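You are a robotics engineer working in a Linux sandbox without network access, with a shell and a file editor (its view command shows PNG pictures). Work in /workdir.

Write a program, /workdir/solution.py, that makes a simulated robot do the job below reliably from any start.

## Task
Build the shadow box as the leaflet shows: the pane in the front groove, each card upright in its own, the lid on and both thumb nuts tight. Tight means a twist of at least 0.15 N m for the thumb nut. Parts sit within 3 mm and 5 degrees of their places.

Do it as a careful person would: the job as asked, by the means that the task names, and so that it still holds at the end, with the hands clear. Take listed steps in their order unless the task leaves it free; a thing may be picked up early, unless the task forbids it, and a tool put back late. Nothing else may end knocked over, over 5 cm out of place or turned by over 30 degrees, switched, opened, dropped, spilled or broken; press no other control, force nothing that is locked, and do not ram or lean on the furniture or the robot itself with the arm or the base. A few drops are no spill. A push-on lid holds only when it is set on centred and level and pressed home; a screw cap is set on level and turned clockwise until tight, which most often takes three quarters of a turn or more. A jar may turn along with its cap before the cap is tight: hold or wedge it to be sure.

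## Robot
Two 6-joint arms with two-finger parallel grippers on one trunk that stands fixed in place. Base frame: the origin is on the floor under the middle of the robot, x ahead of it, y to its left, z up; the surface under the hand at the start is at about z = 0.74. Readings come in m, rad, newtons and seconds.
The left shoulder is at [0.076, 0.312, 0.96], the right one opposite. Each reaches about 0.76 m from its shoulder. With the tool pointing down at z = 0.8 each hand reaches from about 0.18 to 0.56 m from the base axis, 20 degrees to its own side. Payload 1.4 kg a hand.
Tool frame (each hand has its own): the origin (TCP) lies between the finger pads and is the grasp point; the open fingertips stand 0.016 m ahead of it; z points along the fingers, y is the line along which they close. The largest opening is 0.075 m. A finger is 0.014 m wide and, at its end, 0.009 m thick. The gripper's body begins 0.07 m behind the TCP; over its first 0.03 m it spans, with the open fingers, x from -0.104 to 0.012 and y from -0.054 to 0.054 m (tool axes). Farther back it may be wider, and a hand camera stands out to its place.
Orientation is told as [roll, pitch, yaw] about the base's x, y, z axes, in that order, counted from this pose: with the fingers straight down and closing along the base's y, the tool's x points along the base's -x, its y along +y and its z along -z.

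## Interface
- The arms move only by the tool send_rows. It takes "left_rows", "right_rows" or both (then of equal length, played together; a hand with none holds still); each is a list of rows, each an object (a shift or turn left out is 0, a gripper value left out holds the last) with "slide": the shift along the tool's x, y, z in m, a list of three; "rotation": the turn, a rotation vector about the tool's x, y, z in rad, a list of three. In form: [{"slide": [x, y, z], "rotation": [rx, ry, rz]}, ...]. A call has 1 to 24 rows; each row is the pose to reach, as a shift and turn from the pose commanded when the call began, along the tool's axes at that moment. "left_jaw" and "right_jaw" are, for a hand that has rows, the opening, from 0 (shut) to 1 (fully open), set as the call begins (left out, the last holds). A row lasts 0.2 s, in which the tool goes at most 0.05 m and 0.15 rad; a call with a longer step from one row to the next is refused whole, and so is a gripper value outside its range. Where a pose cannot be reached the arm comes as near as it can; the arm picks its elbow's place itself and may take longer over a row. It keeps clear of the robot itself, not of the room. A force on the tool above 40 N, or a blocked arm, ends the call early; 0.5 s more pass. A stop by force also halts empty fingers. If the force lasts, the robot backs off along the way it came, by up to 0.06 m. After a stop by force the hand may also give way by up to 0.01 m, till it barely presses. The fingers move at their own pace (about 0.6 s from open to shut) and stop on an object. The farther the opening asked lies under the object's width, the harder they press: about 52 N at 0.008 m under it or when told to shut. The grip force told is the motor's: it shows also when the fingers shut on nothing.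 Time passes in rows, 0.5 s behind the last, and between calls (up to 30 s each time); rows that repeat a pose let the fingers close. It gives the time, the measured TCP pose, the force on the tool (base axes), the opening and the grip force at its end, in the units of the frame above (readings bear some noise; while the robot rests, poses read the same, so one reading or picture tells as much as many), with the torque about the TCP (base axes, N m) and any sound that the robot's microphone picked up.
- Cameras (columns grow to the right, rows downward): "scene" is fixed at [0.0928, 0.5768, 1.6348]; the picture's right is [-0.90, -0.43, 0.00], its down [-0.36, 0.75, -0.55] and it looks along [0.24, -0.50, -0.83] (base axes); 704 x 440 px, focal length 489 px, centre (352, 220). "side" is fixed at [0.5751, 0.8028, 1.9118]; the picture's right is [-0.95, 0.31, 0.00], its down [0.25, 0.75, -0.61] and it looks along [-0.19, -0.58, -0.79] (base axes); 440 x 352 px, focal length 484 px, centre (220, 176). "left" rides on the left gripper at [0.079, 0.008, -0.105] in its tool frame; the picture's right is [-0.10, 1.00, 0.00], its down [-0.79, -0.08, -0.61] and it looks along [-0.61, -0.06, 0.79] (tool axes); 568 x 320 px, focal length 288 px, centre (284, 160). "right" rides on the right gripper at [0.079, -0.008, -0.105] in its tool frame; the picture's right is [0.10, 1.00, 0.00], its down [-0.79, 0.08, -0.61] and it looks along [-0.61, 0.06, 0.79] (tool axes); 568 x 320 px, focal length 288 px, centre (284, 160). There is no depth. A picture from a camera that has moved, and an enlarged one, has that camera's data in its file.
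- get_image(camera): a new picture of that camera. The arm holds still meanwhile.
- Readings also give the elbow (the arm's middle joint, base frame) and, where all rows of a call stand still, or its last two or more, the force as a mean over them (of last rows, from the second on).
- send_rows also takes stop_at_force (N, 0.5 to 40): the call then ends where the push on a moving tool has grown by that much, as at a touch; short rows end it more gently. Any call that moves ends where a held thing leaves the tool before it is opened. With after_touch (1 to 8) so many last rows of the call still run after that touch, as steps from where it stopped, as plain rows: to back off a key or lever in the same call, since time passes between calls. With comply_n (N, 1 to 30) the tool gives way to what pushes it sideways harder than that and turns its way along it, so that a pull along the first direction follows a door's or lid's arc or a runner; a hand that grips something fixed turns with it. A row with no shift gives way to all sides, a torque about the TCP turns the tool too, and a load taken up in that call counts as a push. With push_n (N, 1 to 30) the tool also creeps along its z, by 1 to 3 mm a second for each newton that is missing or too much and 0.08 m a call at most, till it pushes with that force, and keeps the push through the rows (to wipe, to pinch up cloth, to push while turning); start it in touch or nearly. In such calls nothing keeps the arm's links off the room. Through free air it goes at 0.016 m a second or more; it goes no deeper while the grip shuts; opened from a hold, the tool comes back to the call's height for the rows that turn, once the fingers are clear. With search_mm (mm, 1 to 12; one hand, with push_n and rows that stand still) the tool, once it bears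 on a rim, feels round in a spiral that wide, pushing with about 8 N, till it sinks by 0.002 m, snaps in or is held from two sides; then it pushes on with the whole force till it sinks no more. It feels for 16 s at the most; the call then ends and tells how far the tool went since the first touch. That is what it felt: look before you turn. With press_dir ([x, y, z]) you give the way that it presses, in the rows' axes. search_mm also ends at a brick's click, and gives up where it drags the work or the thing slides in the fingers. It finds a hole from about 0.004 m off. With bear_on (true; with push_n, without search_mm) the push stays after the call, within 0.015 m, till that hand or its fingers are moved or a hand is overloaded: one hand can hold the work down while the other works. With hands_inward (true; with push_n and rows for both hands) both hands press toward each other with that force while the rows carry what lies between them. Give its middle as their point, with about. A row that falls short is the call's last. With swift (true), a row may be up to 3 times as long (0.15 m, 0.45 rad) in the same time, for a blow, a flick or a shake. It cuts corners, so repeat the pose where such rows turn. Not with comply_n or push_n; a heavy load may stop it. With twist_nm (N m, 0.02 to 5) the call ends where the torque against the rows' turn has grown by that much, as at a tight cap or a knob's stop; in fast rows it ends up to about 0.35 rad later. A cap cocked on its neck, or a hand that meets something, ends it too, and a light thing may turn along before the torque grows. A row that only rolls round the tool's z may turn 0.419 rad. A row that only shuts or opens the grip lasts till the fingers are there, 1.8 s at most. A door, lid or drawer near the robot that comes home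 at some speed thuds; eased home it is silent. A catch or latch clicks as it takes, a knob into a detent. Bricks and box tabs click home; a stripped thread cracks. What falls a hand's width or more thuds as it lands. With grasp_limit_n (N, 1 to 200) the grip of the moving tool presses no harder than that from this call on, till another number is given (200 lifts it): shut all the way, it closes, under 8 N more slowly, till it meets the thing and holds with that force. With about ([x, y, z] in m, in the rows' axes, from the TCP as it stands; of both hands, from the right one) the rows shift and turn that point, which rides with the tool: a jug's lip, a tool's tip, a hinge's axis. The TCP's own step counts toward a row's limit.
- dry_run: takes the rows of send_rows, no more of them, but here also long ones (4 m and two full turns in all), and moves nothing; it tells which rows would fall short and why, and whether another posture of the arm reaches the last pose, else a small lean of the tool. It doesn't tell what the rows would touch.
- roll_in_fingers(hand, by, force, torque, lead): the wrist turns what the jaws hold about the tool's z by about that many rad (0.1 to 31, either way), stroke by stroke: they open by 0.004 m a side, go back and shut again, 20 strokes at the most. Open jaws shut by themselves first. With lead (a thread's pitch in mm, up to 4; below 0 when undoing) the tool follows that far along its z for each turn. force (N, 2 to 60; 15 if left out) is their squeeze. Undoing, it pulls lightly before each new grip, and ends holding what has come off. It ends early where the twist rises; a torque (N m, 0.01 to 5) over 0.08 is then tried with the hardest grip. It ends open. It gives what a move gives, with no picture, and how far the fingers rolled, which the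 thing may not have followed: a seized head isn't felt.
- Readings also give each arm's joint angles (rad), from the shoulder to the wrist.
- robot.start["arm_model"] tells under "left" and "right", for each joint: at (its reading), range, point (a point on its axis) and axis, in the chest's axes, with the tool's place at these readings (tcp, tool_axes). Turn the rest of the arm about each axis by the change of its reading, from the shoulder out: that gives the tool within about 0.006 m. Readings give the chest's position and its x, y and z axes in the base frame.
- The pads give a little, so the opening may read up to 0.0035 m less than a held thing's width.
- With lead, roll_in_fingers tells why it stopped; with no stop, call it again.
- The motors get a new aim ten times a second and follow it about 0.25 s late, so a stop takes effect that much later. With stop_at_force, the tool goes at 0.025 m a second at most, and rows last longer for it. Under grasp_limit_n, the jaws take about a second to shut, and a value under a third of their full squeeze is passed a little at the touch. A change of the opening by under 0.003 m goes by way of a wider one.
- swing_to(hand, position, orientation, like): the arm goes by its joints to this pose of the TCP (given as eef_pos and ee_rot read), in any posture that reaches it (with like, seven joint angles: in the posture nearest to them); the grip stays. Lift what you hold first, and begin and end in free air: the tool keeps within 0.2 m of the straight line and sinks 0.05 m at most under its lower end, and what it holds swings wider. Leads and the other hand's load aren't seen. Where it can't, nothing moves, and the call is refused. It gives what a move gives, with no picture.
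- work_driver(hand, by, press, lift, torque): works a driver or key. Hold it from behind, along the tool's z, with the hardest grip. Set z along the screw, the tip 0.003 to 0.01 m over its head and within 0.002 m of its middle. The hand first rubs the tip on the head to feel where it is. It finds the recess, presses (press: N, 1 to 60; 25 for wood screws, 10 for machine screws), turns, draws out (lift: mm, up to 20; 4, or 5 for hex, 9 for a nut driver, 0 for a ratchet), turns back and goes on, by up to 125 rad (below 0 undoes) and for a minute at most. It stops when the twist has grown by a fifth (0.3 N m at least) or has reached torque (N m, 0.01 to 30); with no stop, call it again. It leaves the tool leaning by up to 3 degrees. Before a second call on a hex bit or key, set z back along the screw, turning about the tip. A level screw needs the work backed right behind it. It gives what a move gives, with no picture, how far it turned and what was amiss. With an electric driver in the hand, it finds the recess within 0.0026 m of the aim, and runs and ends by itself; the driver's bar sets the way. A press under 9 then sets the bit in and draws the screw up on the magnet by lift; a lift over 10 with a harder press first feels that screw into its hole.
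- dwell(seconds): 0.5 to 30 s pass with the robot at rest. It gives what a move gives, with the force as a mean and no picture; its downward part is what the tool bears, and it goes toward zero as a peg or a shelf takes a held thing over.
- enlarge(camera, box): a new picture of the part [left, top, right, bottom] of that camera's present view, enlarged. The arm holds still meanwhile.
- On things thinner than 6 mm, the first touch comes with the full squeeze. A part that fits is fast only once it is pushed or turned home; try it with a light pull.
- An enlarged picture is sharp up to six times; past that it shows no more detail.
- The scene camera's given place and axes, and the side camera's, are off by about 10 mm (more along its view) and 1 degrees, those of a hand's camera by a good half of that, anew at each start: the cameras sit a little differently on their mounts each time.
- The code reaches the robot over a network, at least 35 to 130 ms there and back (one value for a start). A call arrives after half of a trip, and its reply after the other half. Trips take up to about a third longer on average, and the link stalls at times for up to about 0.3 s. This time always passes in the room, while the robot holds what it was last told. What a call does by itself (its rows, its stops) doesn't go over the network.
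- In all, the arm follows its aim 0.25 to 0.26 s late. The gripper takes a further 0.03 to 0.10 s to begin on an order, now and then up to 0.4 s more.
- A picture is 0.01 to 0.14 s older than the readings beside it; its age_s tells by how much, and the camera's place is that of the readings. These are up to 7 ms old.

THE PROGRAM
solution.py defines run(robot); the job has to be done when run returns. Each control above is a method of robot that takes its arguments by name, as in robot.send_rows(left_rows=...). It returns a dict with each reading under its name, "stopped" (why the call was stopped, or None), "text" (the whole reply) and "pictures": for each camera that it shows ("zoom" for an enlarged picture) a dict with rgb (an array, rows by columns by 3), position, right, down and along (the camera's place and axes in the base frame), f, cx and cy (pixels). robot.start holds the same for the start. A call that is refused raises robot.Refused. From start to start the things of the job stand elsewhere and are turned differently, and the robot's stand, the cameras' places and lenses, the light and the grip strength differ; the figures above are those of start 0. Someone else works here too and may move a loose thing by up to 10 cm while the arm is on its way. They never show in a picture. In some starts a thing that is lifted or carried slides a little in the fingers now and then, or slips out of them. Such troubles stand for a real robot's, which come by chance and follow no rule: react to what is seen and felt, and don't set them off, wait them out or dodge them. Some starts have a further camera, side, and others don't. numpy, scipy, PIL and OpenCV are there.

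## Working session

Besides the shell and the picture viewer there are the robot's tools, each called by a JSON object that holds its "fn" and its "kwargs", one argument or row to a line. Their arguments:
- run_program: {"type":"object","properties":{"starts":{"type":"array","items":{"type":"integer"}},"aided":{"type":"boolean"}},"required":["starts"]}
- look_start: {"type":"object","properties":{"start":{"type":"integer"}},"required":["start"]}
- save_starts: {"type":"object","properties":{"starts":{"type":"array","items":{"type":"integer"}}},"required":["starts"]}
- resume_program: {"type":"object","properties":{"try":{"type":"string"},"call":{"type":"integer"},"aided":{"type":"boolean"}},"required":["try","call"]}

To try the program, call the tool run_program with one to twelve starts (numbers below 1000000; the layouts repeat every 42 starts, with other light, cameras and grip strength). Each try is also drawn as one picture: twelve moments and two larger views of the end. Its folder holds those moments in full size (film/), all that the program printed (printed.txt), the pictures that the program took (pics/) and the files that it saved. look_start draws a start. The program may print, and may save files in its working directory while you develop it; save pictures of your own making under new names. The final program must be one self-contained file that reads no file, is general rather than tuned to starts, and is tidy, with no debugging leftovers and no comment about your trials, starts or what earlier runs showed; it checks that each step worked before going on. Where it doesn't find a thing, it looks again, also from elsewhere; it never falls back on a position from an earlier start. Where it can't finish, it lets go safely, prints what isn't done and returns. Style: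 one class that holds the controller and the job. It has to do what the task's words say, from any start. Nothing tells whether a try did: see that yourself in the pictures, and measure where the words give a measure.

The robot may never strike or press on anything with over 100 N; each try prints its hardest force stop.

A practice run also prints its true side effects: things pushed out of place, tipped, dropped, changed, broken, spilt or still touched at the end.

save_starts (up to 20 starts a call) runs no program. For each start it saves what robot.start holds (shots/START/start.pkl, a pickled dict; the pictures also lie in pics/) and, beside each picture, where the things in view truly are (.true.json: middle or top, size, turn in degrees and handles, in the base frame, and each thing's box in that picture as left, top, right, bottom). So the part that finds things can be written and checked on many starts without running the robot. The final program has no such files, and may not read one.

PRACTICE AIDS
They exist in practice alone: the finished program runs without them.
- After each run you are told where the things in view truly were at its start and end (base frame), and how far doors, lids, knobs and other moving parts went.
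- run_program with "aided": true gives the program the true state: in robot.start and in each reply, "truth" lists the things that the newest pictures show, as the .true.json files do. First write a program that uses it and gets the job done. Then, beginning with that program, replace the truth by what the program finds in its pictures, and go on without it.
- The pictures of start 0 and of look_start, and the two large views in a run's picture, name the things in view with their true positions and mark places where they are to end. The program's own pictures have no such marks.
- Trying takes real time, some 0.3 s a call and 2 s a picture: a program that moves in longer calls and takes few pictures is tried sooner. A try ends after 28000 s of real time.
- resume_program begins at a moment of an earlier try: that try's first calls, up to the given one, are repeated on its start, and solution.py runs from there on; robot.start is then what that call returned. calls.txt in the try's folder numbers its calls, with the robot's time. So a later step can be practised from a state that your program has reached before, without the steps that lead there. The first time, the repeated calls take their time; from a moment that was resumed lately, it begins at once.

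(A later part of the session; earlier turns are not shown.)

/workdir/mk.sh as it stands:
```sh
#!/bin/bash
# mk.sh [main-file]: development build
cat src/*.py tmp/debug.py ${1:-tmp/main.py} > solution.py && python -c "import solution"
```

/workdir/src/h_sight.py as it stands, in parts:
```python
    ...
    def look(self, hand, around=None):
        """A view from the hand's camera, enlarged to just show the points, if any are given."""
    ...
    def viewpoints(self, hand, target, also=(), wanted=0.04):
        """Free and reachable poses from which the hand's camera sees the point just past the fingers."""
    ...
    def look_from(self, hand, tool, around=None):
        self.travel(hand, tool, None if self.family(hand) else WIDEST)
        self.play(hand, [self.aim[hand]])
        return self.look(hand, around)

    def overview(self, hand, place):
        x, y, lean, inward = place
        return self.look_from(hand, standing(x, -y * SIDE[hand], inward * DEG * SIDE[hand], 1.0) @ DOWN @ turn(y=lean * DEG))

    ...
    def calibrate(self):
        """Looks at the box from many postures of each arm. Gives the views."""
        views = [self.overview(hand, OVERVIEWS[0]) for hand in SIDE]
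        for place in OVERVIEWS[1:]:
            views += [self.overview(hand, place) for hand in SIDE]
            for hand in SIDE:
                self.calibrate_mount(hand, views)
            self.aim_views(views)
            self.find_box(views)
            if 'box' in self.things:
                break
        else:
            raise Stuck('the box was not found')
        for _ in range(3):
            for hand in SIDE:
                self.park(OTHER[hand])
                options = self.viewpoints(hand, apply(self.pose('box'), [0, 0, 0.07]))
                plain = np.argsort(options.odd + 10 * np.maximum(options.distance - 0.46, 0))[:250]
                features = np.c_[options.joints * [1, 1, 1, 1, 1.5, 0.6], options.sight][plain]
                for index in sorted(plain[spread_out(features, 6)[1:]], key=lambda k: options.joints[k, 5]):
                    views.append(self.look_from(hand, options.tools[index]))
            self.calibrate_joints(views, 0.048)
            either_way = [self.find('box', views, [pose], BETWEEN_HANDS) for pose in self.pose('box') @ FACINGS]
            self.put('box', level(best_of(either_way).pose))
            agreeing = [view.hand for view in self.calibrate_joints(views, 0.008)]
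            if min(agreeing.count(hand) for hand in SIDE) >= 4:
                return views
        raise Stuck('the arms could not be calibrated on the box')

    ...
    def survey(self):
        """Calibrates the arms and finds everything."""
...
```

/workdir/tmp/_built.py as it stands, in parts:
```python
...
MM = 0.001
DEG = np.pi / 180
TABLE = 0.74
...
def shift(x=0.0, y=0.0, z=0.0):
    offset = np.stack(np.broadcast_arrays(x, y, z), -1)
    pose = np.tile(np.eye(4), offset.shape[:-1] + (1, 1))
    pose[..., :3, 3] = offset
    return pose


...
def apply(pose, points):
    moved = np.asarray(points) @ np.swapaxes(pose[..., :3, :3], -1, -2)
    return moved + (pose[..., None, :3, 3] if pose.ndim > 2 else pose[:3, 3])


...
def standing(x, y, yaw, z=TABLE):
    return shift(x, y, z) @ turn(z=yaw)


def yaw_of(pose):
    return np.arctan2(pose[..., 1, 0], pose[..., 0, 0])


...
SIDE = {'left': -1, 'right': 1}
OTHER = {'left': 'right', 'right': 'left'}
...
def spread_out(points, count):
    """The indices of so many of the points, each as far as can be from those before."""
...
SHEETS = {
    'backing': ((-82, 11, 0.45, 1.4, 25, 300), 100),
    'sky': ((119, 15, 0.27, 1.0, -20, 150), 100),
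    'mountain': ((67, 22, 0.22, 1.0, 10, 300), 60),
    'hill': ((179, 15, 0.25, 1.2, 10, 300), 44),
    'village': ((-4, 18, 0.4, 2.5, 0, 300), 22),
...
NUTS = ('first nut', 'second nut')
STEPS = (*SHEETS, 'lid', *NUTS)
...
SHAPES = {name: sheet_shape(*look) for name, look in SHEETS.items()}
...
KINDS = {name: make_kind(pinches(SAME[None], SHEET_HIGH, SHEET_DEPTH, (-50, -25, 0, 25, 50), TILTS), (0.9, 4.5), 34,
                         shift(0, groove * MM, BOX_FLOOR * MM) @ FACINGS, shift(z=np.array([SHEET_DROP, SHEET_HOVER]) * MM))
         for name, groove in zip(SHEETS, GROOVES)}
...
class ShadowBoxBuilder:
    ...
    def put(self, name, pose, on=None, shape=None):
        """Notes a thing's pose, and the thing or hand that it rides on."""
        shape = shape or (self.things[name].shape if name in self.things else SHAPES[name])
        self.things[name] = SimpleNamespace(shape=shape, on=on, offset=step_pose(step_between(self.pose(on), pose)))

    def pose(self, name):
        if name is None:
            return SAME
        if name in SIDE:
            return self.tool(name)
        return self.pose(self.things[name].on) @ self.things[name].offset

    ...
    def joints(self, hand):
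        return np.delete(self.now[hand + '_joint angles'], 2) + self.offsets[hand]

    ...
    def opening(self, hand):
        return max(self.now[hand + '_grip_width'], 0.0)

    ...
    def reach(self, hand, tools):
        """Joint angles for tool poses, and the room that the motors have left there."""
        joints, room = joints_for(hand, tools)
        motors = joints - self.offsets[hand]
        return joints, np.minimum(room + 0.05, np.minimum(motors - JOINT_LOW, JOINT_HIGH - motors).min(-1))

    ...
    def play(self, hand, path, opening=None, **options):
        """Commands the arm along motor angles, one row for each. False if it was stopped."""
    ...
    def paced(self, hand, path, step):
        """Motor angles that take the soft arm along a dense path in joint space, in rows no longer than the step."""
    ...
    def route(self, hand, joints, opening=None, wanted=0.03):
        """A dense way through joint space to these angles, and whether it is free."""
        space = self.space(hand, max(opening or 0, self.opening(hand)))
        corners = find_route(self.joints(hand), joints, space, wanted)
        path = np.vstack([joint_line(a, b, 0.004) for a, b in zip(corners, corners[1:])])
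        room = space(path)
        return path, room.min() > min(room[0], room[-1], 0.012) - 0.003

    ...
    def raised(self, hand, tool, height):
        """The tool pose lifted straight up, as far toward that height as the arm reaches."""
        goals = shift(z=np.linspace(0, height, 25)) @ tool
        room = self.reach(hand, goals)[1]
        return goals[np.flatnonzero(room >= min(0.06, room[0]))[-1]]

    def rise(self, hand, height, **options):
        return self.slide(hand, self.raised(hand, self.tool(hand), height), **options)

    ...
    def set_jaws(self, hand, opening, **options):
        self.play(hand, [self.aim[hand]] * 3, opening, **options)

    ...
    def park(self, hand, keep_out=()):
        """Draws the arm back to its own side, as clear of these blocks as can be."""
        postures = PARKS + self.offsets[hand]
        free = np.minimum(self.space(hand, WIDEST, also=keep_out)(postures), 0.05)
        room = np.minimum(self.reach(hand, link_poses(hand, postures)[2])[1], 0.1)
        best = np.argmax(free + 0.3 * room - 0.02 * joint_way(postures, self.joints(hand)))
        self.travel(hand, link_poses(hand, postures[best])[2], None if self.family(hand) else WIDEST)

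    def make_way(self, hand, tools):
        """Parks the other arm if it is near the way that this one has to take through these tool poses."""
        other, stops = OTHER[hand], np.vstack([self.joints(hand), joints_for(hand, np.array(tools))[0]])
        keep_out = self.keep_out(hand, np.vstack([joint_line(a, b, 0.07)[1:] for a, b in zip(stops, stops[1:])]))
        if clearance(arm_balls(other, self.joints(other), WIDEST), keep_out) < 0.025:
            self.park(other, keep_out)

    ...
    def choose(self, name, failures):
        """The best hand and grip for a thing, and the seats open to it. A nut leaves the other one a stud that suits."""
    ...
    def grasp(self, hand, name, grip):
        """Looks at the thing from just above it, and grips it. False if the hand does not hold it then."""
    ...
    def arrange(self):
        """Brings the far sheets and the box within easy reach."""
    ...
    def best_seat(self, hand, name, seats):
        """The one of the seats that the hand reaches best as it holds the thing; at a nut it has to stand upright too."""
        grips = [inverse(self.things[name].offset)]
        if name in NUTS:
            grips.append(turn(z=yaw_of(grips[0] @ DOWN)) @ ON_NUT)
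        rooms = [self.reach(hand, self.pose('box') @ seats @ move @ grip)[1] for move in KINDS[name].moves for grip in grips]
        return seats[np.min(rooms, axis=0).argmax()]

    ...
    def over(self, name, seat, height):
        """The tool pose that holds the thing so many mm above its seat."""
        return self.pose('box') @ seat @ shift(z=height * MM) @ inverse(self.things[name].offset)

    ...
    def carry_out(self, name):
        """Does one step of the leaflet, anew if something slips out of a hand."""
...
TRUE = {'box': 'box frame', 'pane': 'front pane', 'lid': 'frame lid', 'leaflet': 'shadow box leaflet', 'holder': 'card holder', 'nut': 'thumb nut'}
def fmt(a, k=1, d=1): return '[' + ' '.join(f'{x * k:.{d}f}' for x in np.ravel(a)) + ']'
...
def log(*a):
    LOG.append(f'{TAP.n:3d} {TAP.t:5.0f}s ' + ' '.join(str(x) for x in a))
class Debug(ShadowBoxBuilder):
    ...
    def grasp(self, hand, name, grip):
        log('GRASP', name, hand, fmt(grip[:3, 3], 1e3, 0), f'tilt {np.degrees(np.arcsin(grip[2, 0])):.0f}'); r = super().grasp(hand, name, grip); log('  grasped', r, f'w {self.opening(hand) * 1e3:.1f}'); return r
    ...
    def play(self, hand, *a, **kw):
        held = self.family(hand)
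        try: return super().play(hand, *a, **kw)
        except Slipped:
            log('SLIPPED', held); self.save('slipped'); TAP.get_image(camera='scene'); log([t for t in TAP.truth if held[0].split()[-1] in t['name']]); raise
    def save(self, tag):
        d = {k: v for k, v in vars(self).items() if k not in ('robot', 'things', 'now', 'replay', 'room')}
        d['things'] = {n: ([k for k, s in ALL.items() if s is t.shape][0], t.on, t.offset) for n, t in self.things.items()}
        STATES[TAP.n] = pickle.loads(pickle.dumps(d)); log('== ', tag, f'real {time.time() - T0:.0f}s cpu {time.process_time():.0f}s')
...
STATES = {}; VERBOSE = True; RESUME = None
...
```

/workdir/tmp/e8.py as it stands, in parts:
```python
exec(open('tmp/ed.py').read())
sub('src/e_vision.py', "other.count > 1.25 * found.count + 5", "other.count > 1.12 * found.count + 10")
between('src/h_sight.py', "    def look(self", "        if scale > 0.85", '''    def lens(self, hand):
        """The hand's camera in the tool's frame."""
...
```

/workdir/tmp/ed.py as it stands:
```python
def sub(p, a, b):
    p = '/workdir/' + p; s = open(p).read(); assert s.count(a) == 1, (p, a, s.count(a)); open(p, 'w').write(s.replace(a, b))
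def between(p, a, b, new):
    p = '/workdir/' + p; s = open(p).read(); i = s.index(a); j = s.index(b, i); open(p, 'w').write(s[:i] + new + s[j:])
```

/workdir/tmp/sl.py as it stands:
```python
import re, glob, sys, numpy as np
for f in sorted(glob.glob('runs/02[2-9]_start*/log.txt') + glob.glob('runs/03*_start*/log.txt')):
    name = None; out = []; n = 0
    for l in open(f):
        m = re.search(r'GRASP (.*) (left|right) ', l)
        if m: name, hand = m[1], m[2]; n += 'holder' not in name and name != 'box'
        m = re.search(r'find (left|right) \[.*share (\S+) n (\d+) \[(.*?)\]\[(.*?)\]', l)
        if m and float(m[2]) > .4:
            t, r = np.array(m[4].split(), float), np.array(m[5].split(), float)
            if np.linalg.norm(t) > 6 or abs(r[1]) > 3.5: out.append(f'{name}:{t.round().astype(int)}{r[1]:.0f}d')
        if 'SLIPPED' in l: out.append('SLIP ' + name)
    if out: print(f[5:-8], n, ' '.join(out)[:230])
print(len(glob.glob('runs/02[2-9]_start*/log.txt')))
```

View /workdir/tmp/leaf.png

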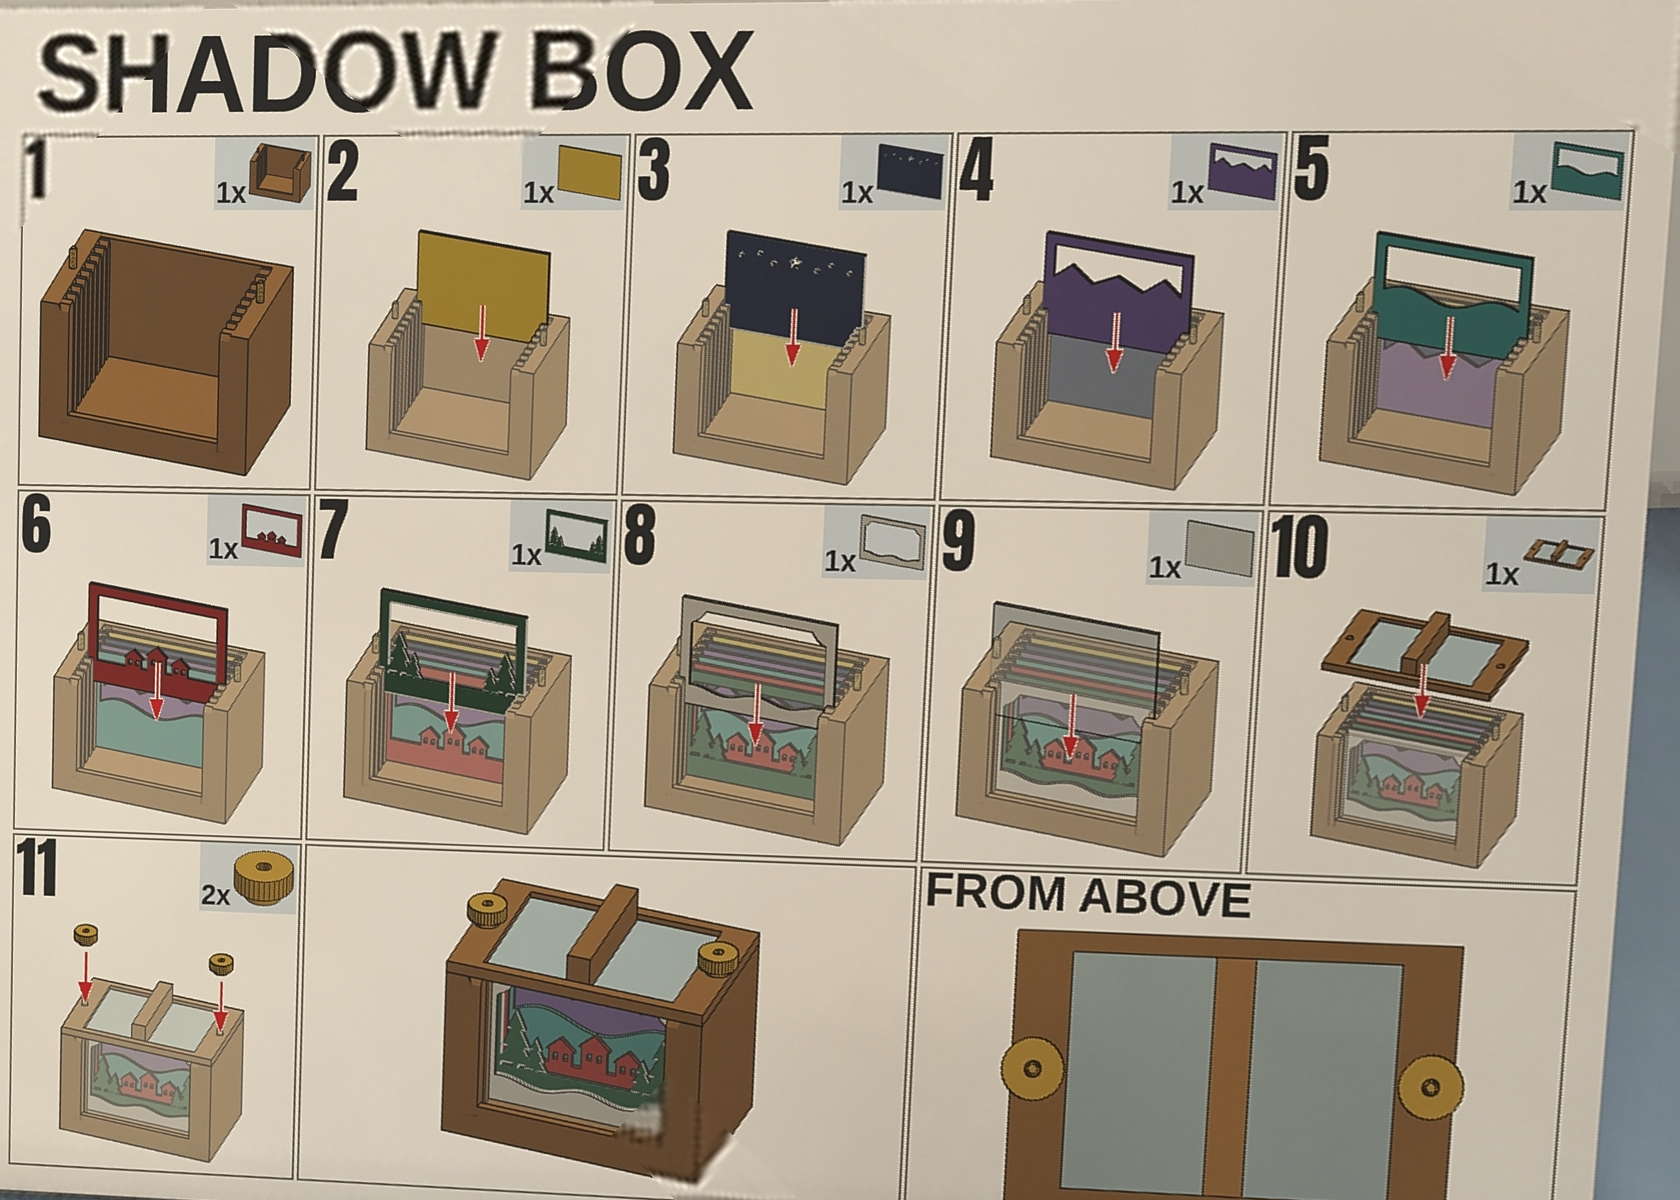

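View /workdir/tmp/a.png

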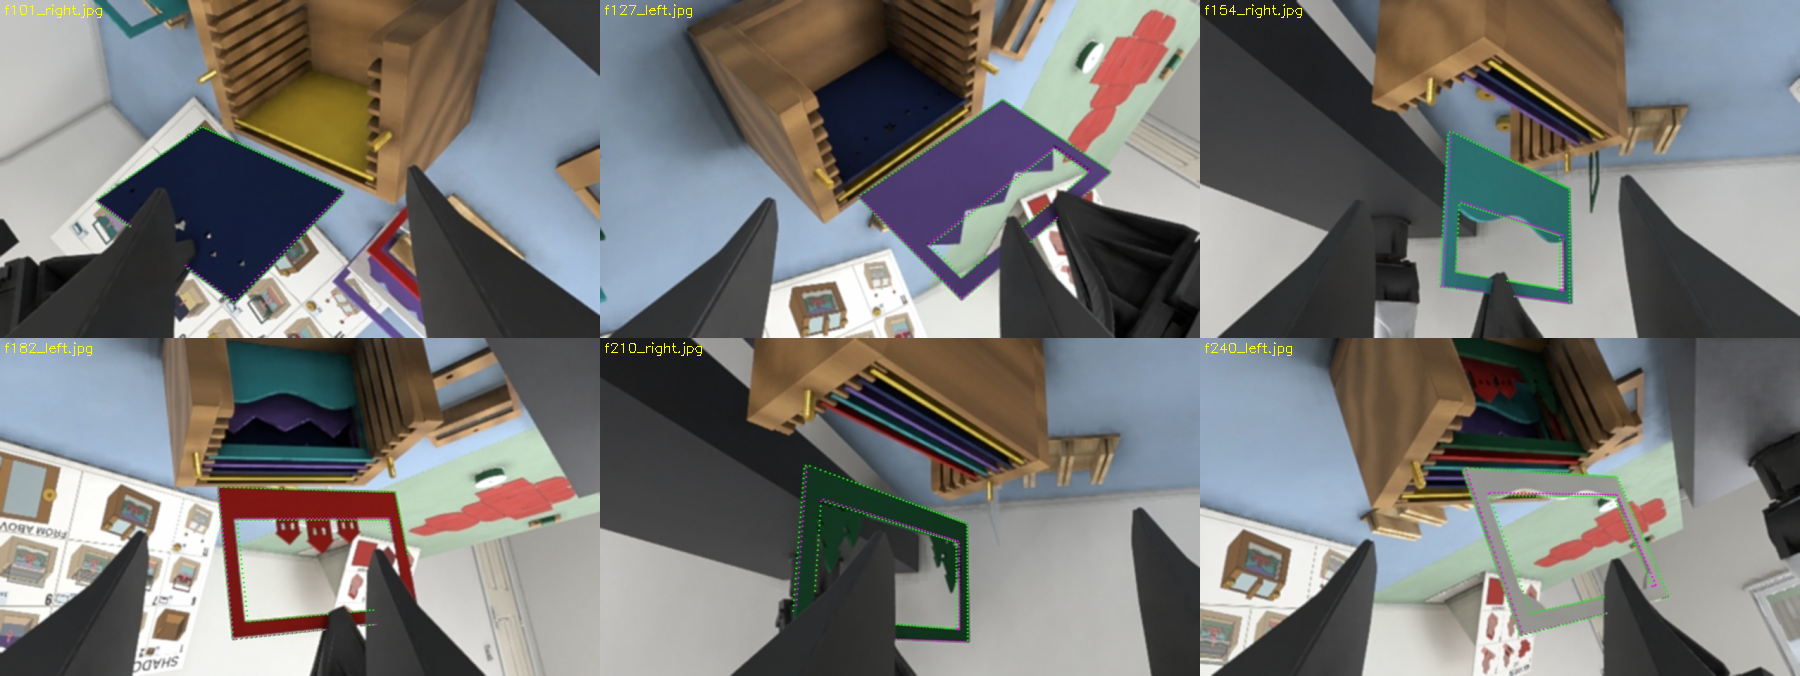

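```bash
cd /workdir && grep -l SLIPPED runs/02*_start*/log.txt | while read f; do echo "== $f"; grep -B5 -A3 SLIPPED $f | grep -v "  find" | cut -c1-330; done; python tmp/sl.py
```

```text
== runs/024_start99/log.txt
184   329s     slide l [1.4 -0.6 -32.5] left [-1.1 2.1 -0.0][-0.2 -0.4 0.3] F [-0.2 0.1 1.0] w 33.8
185   331s     slide l [2.2 -0.7 -23.5] left [-0.9 0.1 0.7][-0.1 -0.4 0.2] F [0.5 -0.4 1.3] w 33.8
186   332s   grasped True w 1.6
187   335s   ! send_rows | stopped in row 9 (left hand): the held thing left the tool; the commanded pose is now the measured one
187   335s SLIPPED ['village']
187   335s ==  slipped real 877s cpu 139s
188   335s [{'name': 'village card', 'centre': [0.467, 0.175, 0.809], 'size': [0.14, 0.003, 0.1], 'yaw': -83.0, 'tilt': 32, 'foot_top_z': [0.766, 0.852]}]
190   338s     slide l [0.0 0.0 60.0] left [1.5 -0.4 0.6][0.1 0.1 -0.2] F [-2.7 0.1 -1.3] w 16.4
== runs/026_start130/log.txt
361   595s     slide r [1.5 0.4 -31.9] left [-0.3 -0.8 -0.4][0.1 0.3 -0.4] F [-0.9 -1.2 0.8] w 43.6
362   596s     slide r [0.8 0.2 -23.6] left [0.1 -1.1 0.9][0.1 0.3 -0.3] F [-0.6 -0.1 1.1] w 43.6
363   598s   grasped True w 24.2
364   600s     slide r [0.0 0.0 130.0] left [1.3 2.3 -2.9][-0.1 0.1 0.2] F [-0.9 -0.3 -2.5] w 24.2
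365   603s   ! send_rows | heard: thud stopped in row 11 (right hand): the held thing left the tool; the commanded pose is now the measured one
365   603s SLIPPED ['first nut']
365   603s ==  slipped real 1243s cpu 217s
366   603s [{'name': 'thumb nut', 'centre': [0.283, -0.085, 0.747], 'size': [0.026, 0.026, 0.014], 'yaw': 65.0, 'tilt': 0, 'foot_top_z': [0.74, 0.754]}, {'name': 'thumb nut', 'centre': [0.316, -0.143, 0.747], 'size': [0.026, 0.026, 0.014], 'yaw': 17.0, 'tilt': 0, 'foot_top_z': [0.74, 0.754]}]
368   606s     slide r [0.0 0.0 60.0] left [0.5 -0.4 0.0][0.0 0.2 0.1] F [-0.7 -1.0 -0.6] w 44.2
== runs/026_start138/log.txt
153   280s     slide r [0.1 -4.6 -30.1] left [-1.0 -1.8 -1.4][0.2 -0.1 -0.4] F [0.2 0.1 0.8] w 33.6
154   281s     slide r [1.8 0.5 -22.4] left [0.2 0.3 -0.4][0.1 -0.1 -0.3] F [0.0 -0.2 1.0] w 33.6
155   283s   grasped True w 1.5
156   285s   ! send_rows | stopped in row 8 (right hand): the held thing left the tool; the commanded pose is now the measured one
156   285s SLIPPED ['hill']
156   285s ==  slipped real 727s cpu 126s
157   285s [{'name': 'hill card', 'centre': [0.413, -0.265, 0.796], 'size': [0.14, 0.003, 0.1], 'yaw': -92.0, 'tilt': 0, 'foot_top_z': [0.746, 0.846]}]
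159   288s     slide r [0.0 0.0 57.5] left [0.9 3.2 -0.1][-0.4 0.0 0.3] F [-3.7 0.1 -1.5] w 16.2
== runs/026_start171/log.txt
307   494s     slide r [2.5 -4.1 -32.2] left [-1.5 1.0 1.7][-0.3 -0.5 0.2] F [-0.2 0.2 0.0] w 33.9
308   496s     slide r [0.4 -2.0 -25.4] left [-0.3 1.1 0.2][-0.3 -0.4 -0.2] F [1.4 -0.5 0.1] w 33.9
309   497s   grasped True w 1.7
310   500s   ! send_rows | heard: thud
310   500s SLIPPED ['pane']
310   500s ==  slipped real 1035s cpu 169s
311   500s [{'name': 'front pane', 'centre': [0.373, -0.33, 0.795], 'size': [0.14, 0.003, 0.1], 'yaw': -106.0, 'tilt': 57, 'foot_top_z': [0.767, 0.824]}]
313   502s     slide r [0.0 0.0 12.5] left [-0.1 -1.5 0.5][0.2 -0.0 -0.0] F [-2.6 0.2 -1.8] w 16.1
== runs/026_start177/log.txt
373   613s     slide r [-1.0 0.5 -29.6] left [0.4 0.5 0.9][-0.6 -0.2 0.4] F [0.0 0.4 0.2] w 44.0
374   614s     slide r [-0.4 0.4 -24.9] left [-0.0 1.1 -0.9][-0.4 0.1 0.1] F [0.6 0.3 0.9] w 44.0
375   616s   grasped True w 23.1
376   618s   ! send_rows | stopped in row 9 (right hand): the held thing left the tool; the commanded pose is now the measured one
376   618s SLIPPED ['first nut']
376   618s ==  slipped real 1276s cpu 225s
377   618s [{'name': 'thumb nut', 'centre': [0.346, -0.271, 0.752], 'size': [0.026, 0.026, 0.014], 'yaw': -178.0, 'tilt': 90, 'foot_top_z': [0.735, 0.769]}, {'name': 'thumb nut', 'centre': [0.289, -0.243, 0.747], 'size': [0.026, 0.026, 0.014], 'yaw': -73.0, 'tilt': 0, 'foot_top_z': [0.74, 0.754]}]
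379   621s     slide r [0.0 0.0 60.0] left [0.8 -0.1 -4.7][-0.0 -0.1 -0.0] F [-0.2 -0.4 -0.8] w 44.0
== runs/027_start213/log.txt
533   938s     slide r [0.3 1.2 -30.1] left [-2.2 0.7 0.4][-0.1 -0.3 -0.2] F [0.4 -0.4 1.6] w 43.7
534   940s     slide r [2.2 0.6 -24.4] left [-0.0 -0.0 -0.3][-0.1 0.1 -0.2] F [0.5 -1.0 0.0] w 43.7
535   941s   grasped True w 23.8
536   943s   ! send_rows | stopped in row 8 (right hand): the held thing left the tool; the commanded pose is now the measured one
536   943s SLIPPED ['second nut']
536   943s ==  slipped real 1624s cpu 282s
537   943s [{'name': 'thumb nut', 'centre': [0.287, -0.081, 0.874], 'size': [0.026, 0.026, 0.014], 'yaw': -136.0, 'tilt': 0, 'foot_top_z': [0.867, 0.881]}, {'name': 'thumb nut', 'centre': [0.351, -0.297, 0.747], 'size': [0.026, 0.026, 0.014], 'yaw': 114.0, 'tilt': 0, 'foot_top_z': [0.74, 0.754]}]
539   946s     slide r [0.0 0.0 60.0] left [1.1 -0.4 -1.4][0.0 0.1 0.1] F [-0.2 0.3 -1.3] w 44.1
023_start44 7 snow:[-4  0  4]-0d
023_start46 11 lid:[0 0 6]2d
023_start54 11 hill:[5 1 5]-4d
023_start55 10 snow:[7 0 0]0d first nut:[ 3  0 -4]-5d
024_start101 8 sky:[6 0 1]-5d fir:[-2  0 10]0d snow:[ 7  0 -6]1d
024_start97 9 snow:[  7   0 -10]-1d
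024_start99 5 SLIP village
025_start132 8 pane:[15  0 -6]-1d
025_start139 12 snow:[ 6  0 -9]-1d
025_start140 8 sky:[0 0 7]2d
025_start143 11 lid:[-7  0  0]0d lid:[7 0 0]0d
025_start144 11 second nut:[-1  0  0]22d
026_start130 12 backing:[3 0 4]4d SLIP first nut
026_start138 13 SLIP hill lid:[-1  0  6]-0d
026_start171 8 SLIP pane
026_start173 14 mountain:[-14   0  -3]-1d snow:[ 6  0 -6]1d snow:[ 6  0 -6]0d
026_start175 12 village:[0 0 6]0d pane:[0 0 6]2d
026_start177 14 SLIP first nut first nut:[ 2  0 -2]-24d
026_start184 11 second nut:[-3  0 -1]19d second nut:[-4  0 -2]24d second nut:[-5  0  0]21d
027_start213 12 SLIP second nut
027_start214 11 hill:[-1  0  2]-4d
027_start217 11 sky:[1 0 7]1d
027_start218 11 backing:[0 0 2]5d
57
```

```bash
cd /workdir && cp -r src tmp/src_027 && python - <<'E'
exec(open('tmp/ed.py').read())
sub('src/h_sight.py', """            for hand in SIDE:
                self.park(OTHER[hand])
                options = self.viewpoints(hand, apply(self.pose('box'), [0, 0, 0.07]))
                plain = np.argsort(options.odd + 10 * np.maximum(options.distance - 0.46, 0))[:250]
                features = np.c_[options.joints * [1, 1, 1, 1, 1.5, 0.6], options.sight][plain]
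                for index in sorted(plain[spread_out(features, 6)[1:]], key=lambda k: options.joints[k, 5]):
                    views.append(self.look_from(hand, options.tools[index]))
""", """            for hand in SIDE:
                views += self.look_round(hand, apply(self.pose('box'), [0, 0, 0.07]), 5)
""")
sub('src/h_sight.py', """    def overview(self, hand, place):""", """    def look_round(self, hand, target, count, farthest=0.46):
        \"\"\"So many views of a point, from postures of the arm that differ as much as can be.\"\"\"
        self.park(OTHER[hand])
        options = self.viewpoints(hand, target)
        plain = np.argsort(options.odd + 10 * np.maximum(options.distance - farthest, 0))[:250]
        features = np.c_[options.joints * [1, 1, 1, 1, 1.5, 0.6], options.sight][plain]
        chosen = sorted(plain[spread_out(features, count + 1)[1:]], key=lambda k: options.joints[k, 5])
        return [self.look_from(hand, options.tools[index]) for index in chosen]

    def overview(self, hand, place):""")
E
cat > tmp/m_drop.py <<'E'
def drop(b, name, rng):
    hand, grip, seats = b.choose(name, [])
    if not b.grasp(hand, name, grip): return log('NOGRASP', name)
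    if rng.random() < 0.75: b.rise(hand, rng.uniform(0.06, 0.13))
    else:
        b.rise(hand, 0.13); seat = b.best_seat(hand, name, seats)
        hover = b.raised(hand, b.over(name, seat, KINDS[name].moves[-1][2, 3] / MM), 0.012); b.make_way(hand, [hover])
        path = b.route(hand, b.reach(hand, hover)[0])[0]
        b.play(hand, b.paced(hand, path[:max(3, int(len(path) * rng.uniform(.1, .7)))], 0.025))
    at = b.pose(name); b.put(name, at)
    b.set_jaws(hand, b.opening(hand) + 6 * MM)
    b.set_jaws(hand, KINDS[name].opening); b.rise(hand, 0.06)
    b.save('dropped ' + name); STATES[TAP.n]['drop'] = hand, name
    views = [b.look(hand)] + b.look_round(hand, np.r_[at[:2, 3], TABLE + 0.03], 4, 0.36)
    key = TRUE.get(name.split()[-1], name + ' card')
    seen = [t for c in TAP.calls[-16:] for t in c[3].get('truth', []) if t['name'] == key]
    t = min(seen[-6:], key=lambda t: np.linalg.norm(at[:2, 3] - t['centre'][:2])) if seen else None
    log('DROP', name, hand, 'from', fmt(at[:3, 3] - [0, 0, TABLE], 1e3, 0), f'{yaw_of(at) / DEG:.0f}', 'views', [v.n for v in views],
        t and ('moved ' + fmt(np.array(t['centre']) - np.r_[at[:2, 3], TABLE], 1e3, 0), t['yaw'], 'tilt', t['tilt'], fmt(np.array(t['foot_top_z']) - TABLE, 1e3, 0)))
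    if name in SHEETS: del b.things[name]; b.things[name] = SimpleNamespace(shape=SHAPES[name], on=None, offset=shift(5, 5, 0))
    else: b.put(name, standing(*t['centre'][:2], t['yaw'] * DEG) if t else shift(5, 5, 0))
def main(b):
    seed = int(abs(TAP.start['left_eef_pos'][0]) * 1e4 + abs(TAP.start['right_eef_pos'][2]) * 1e4); rng = np.random.default_rng(seed)
    b.survey(); k = int(rng.choice([0, 0, 2, 2, 4, 4, 6]))
    for name in STEPS[:k]: b.carry_out(name); b.done.append(name)
    b.arrange()
    for name in (STEPS[k], STEPS[k + 1], 'lid', *NUTS):
        try:
            if name == NUTS[1]: b.things[NUTS[0]].offset[0, 3] = abs(b.things[NUTS[0]].offset[0, 3])
            drop(b, name, rng)
        except Stuck as e: log('STUCK', e)
E
./mk.sh tmp/m_drop.py
```

```text
(no output)
```

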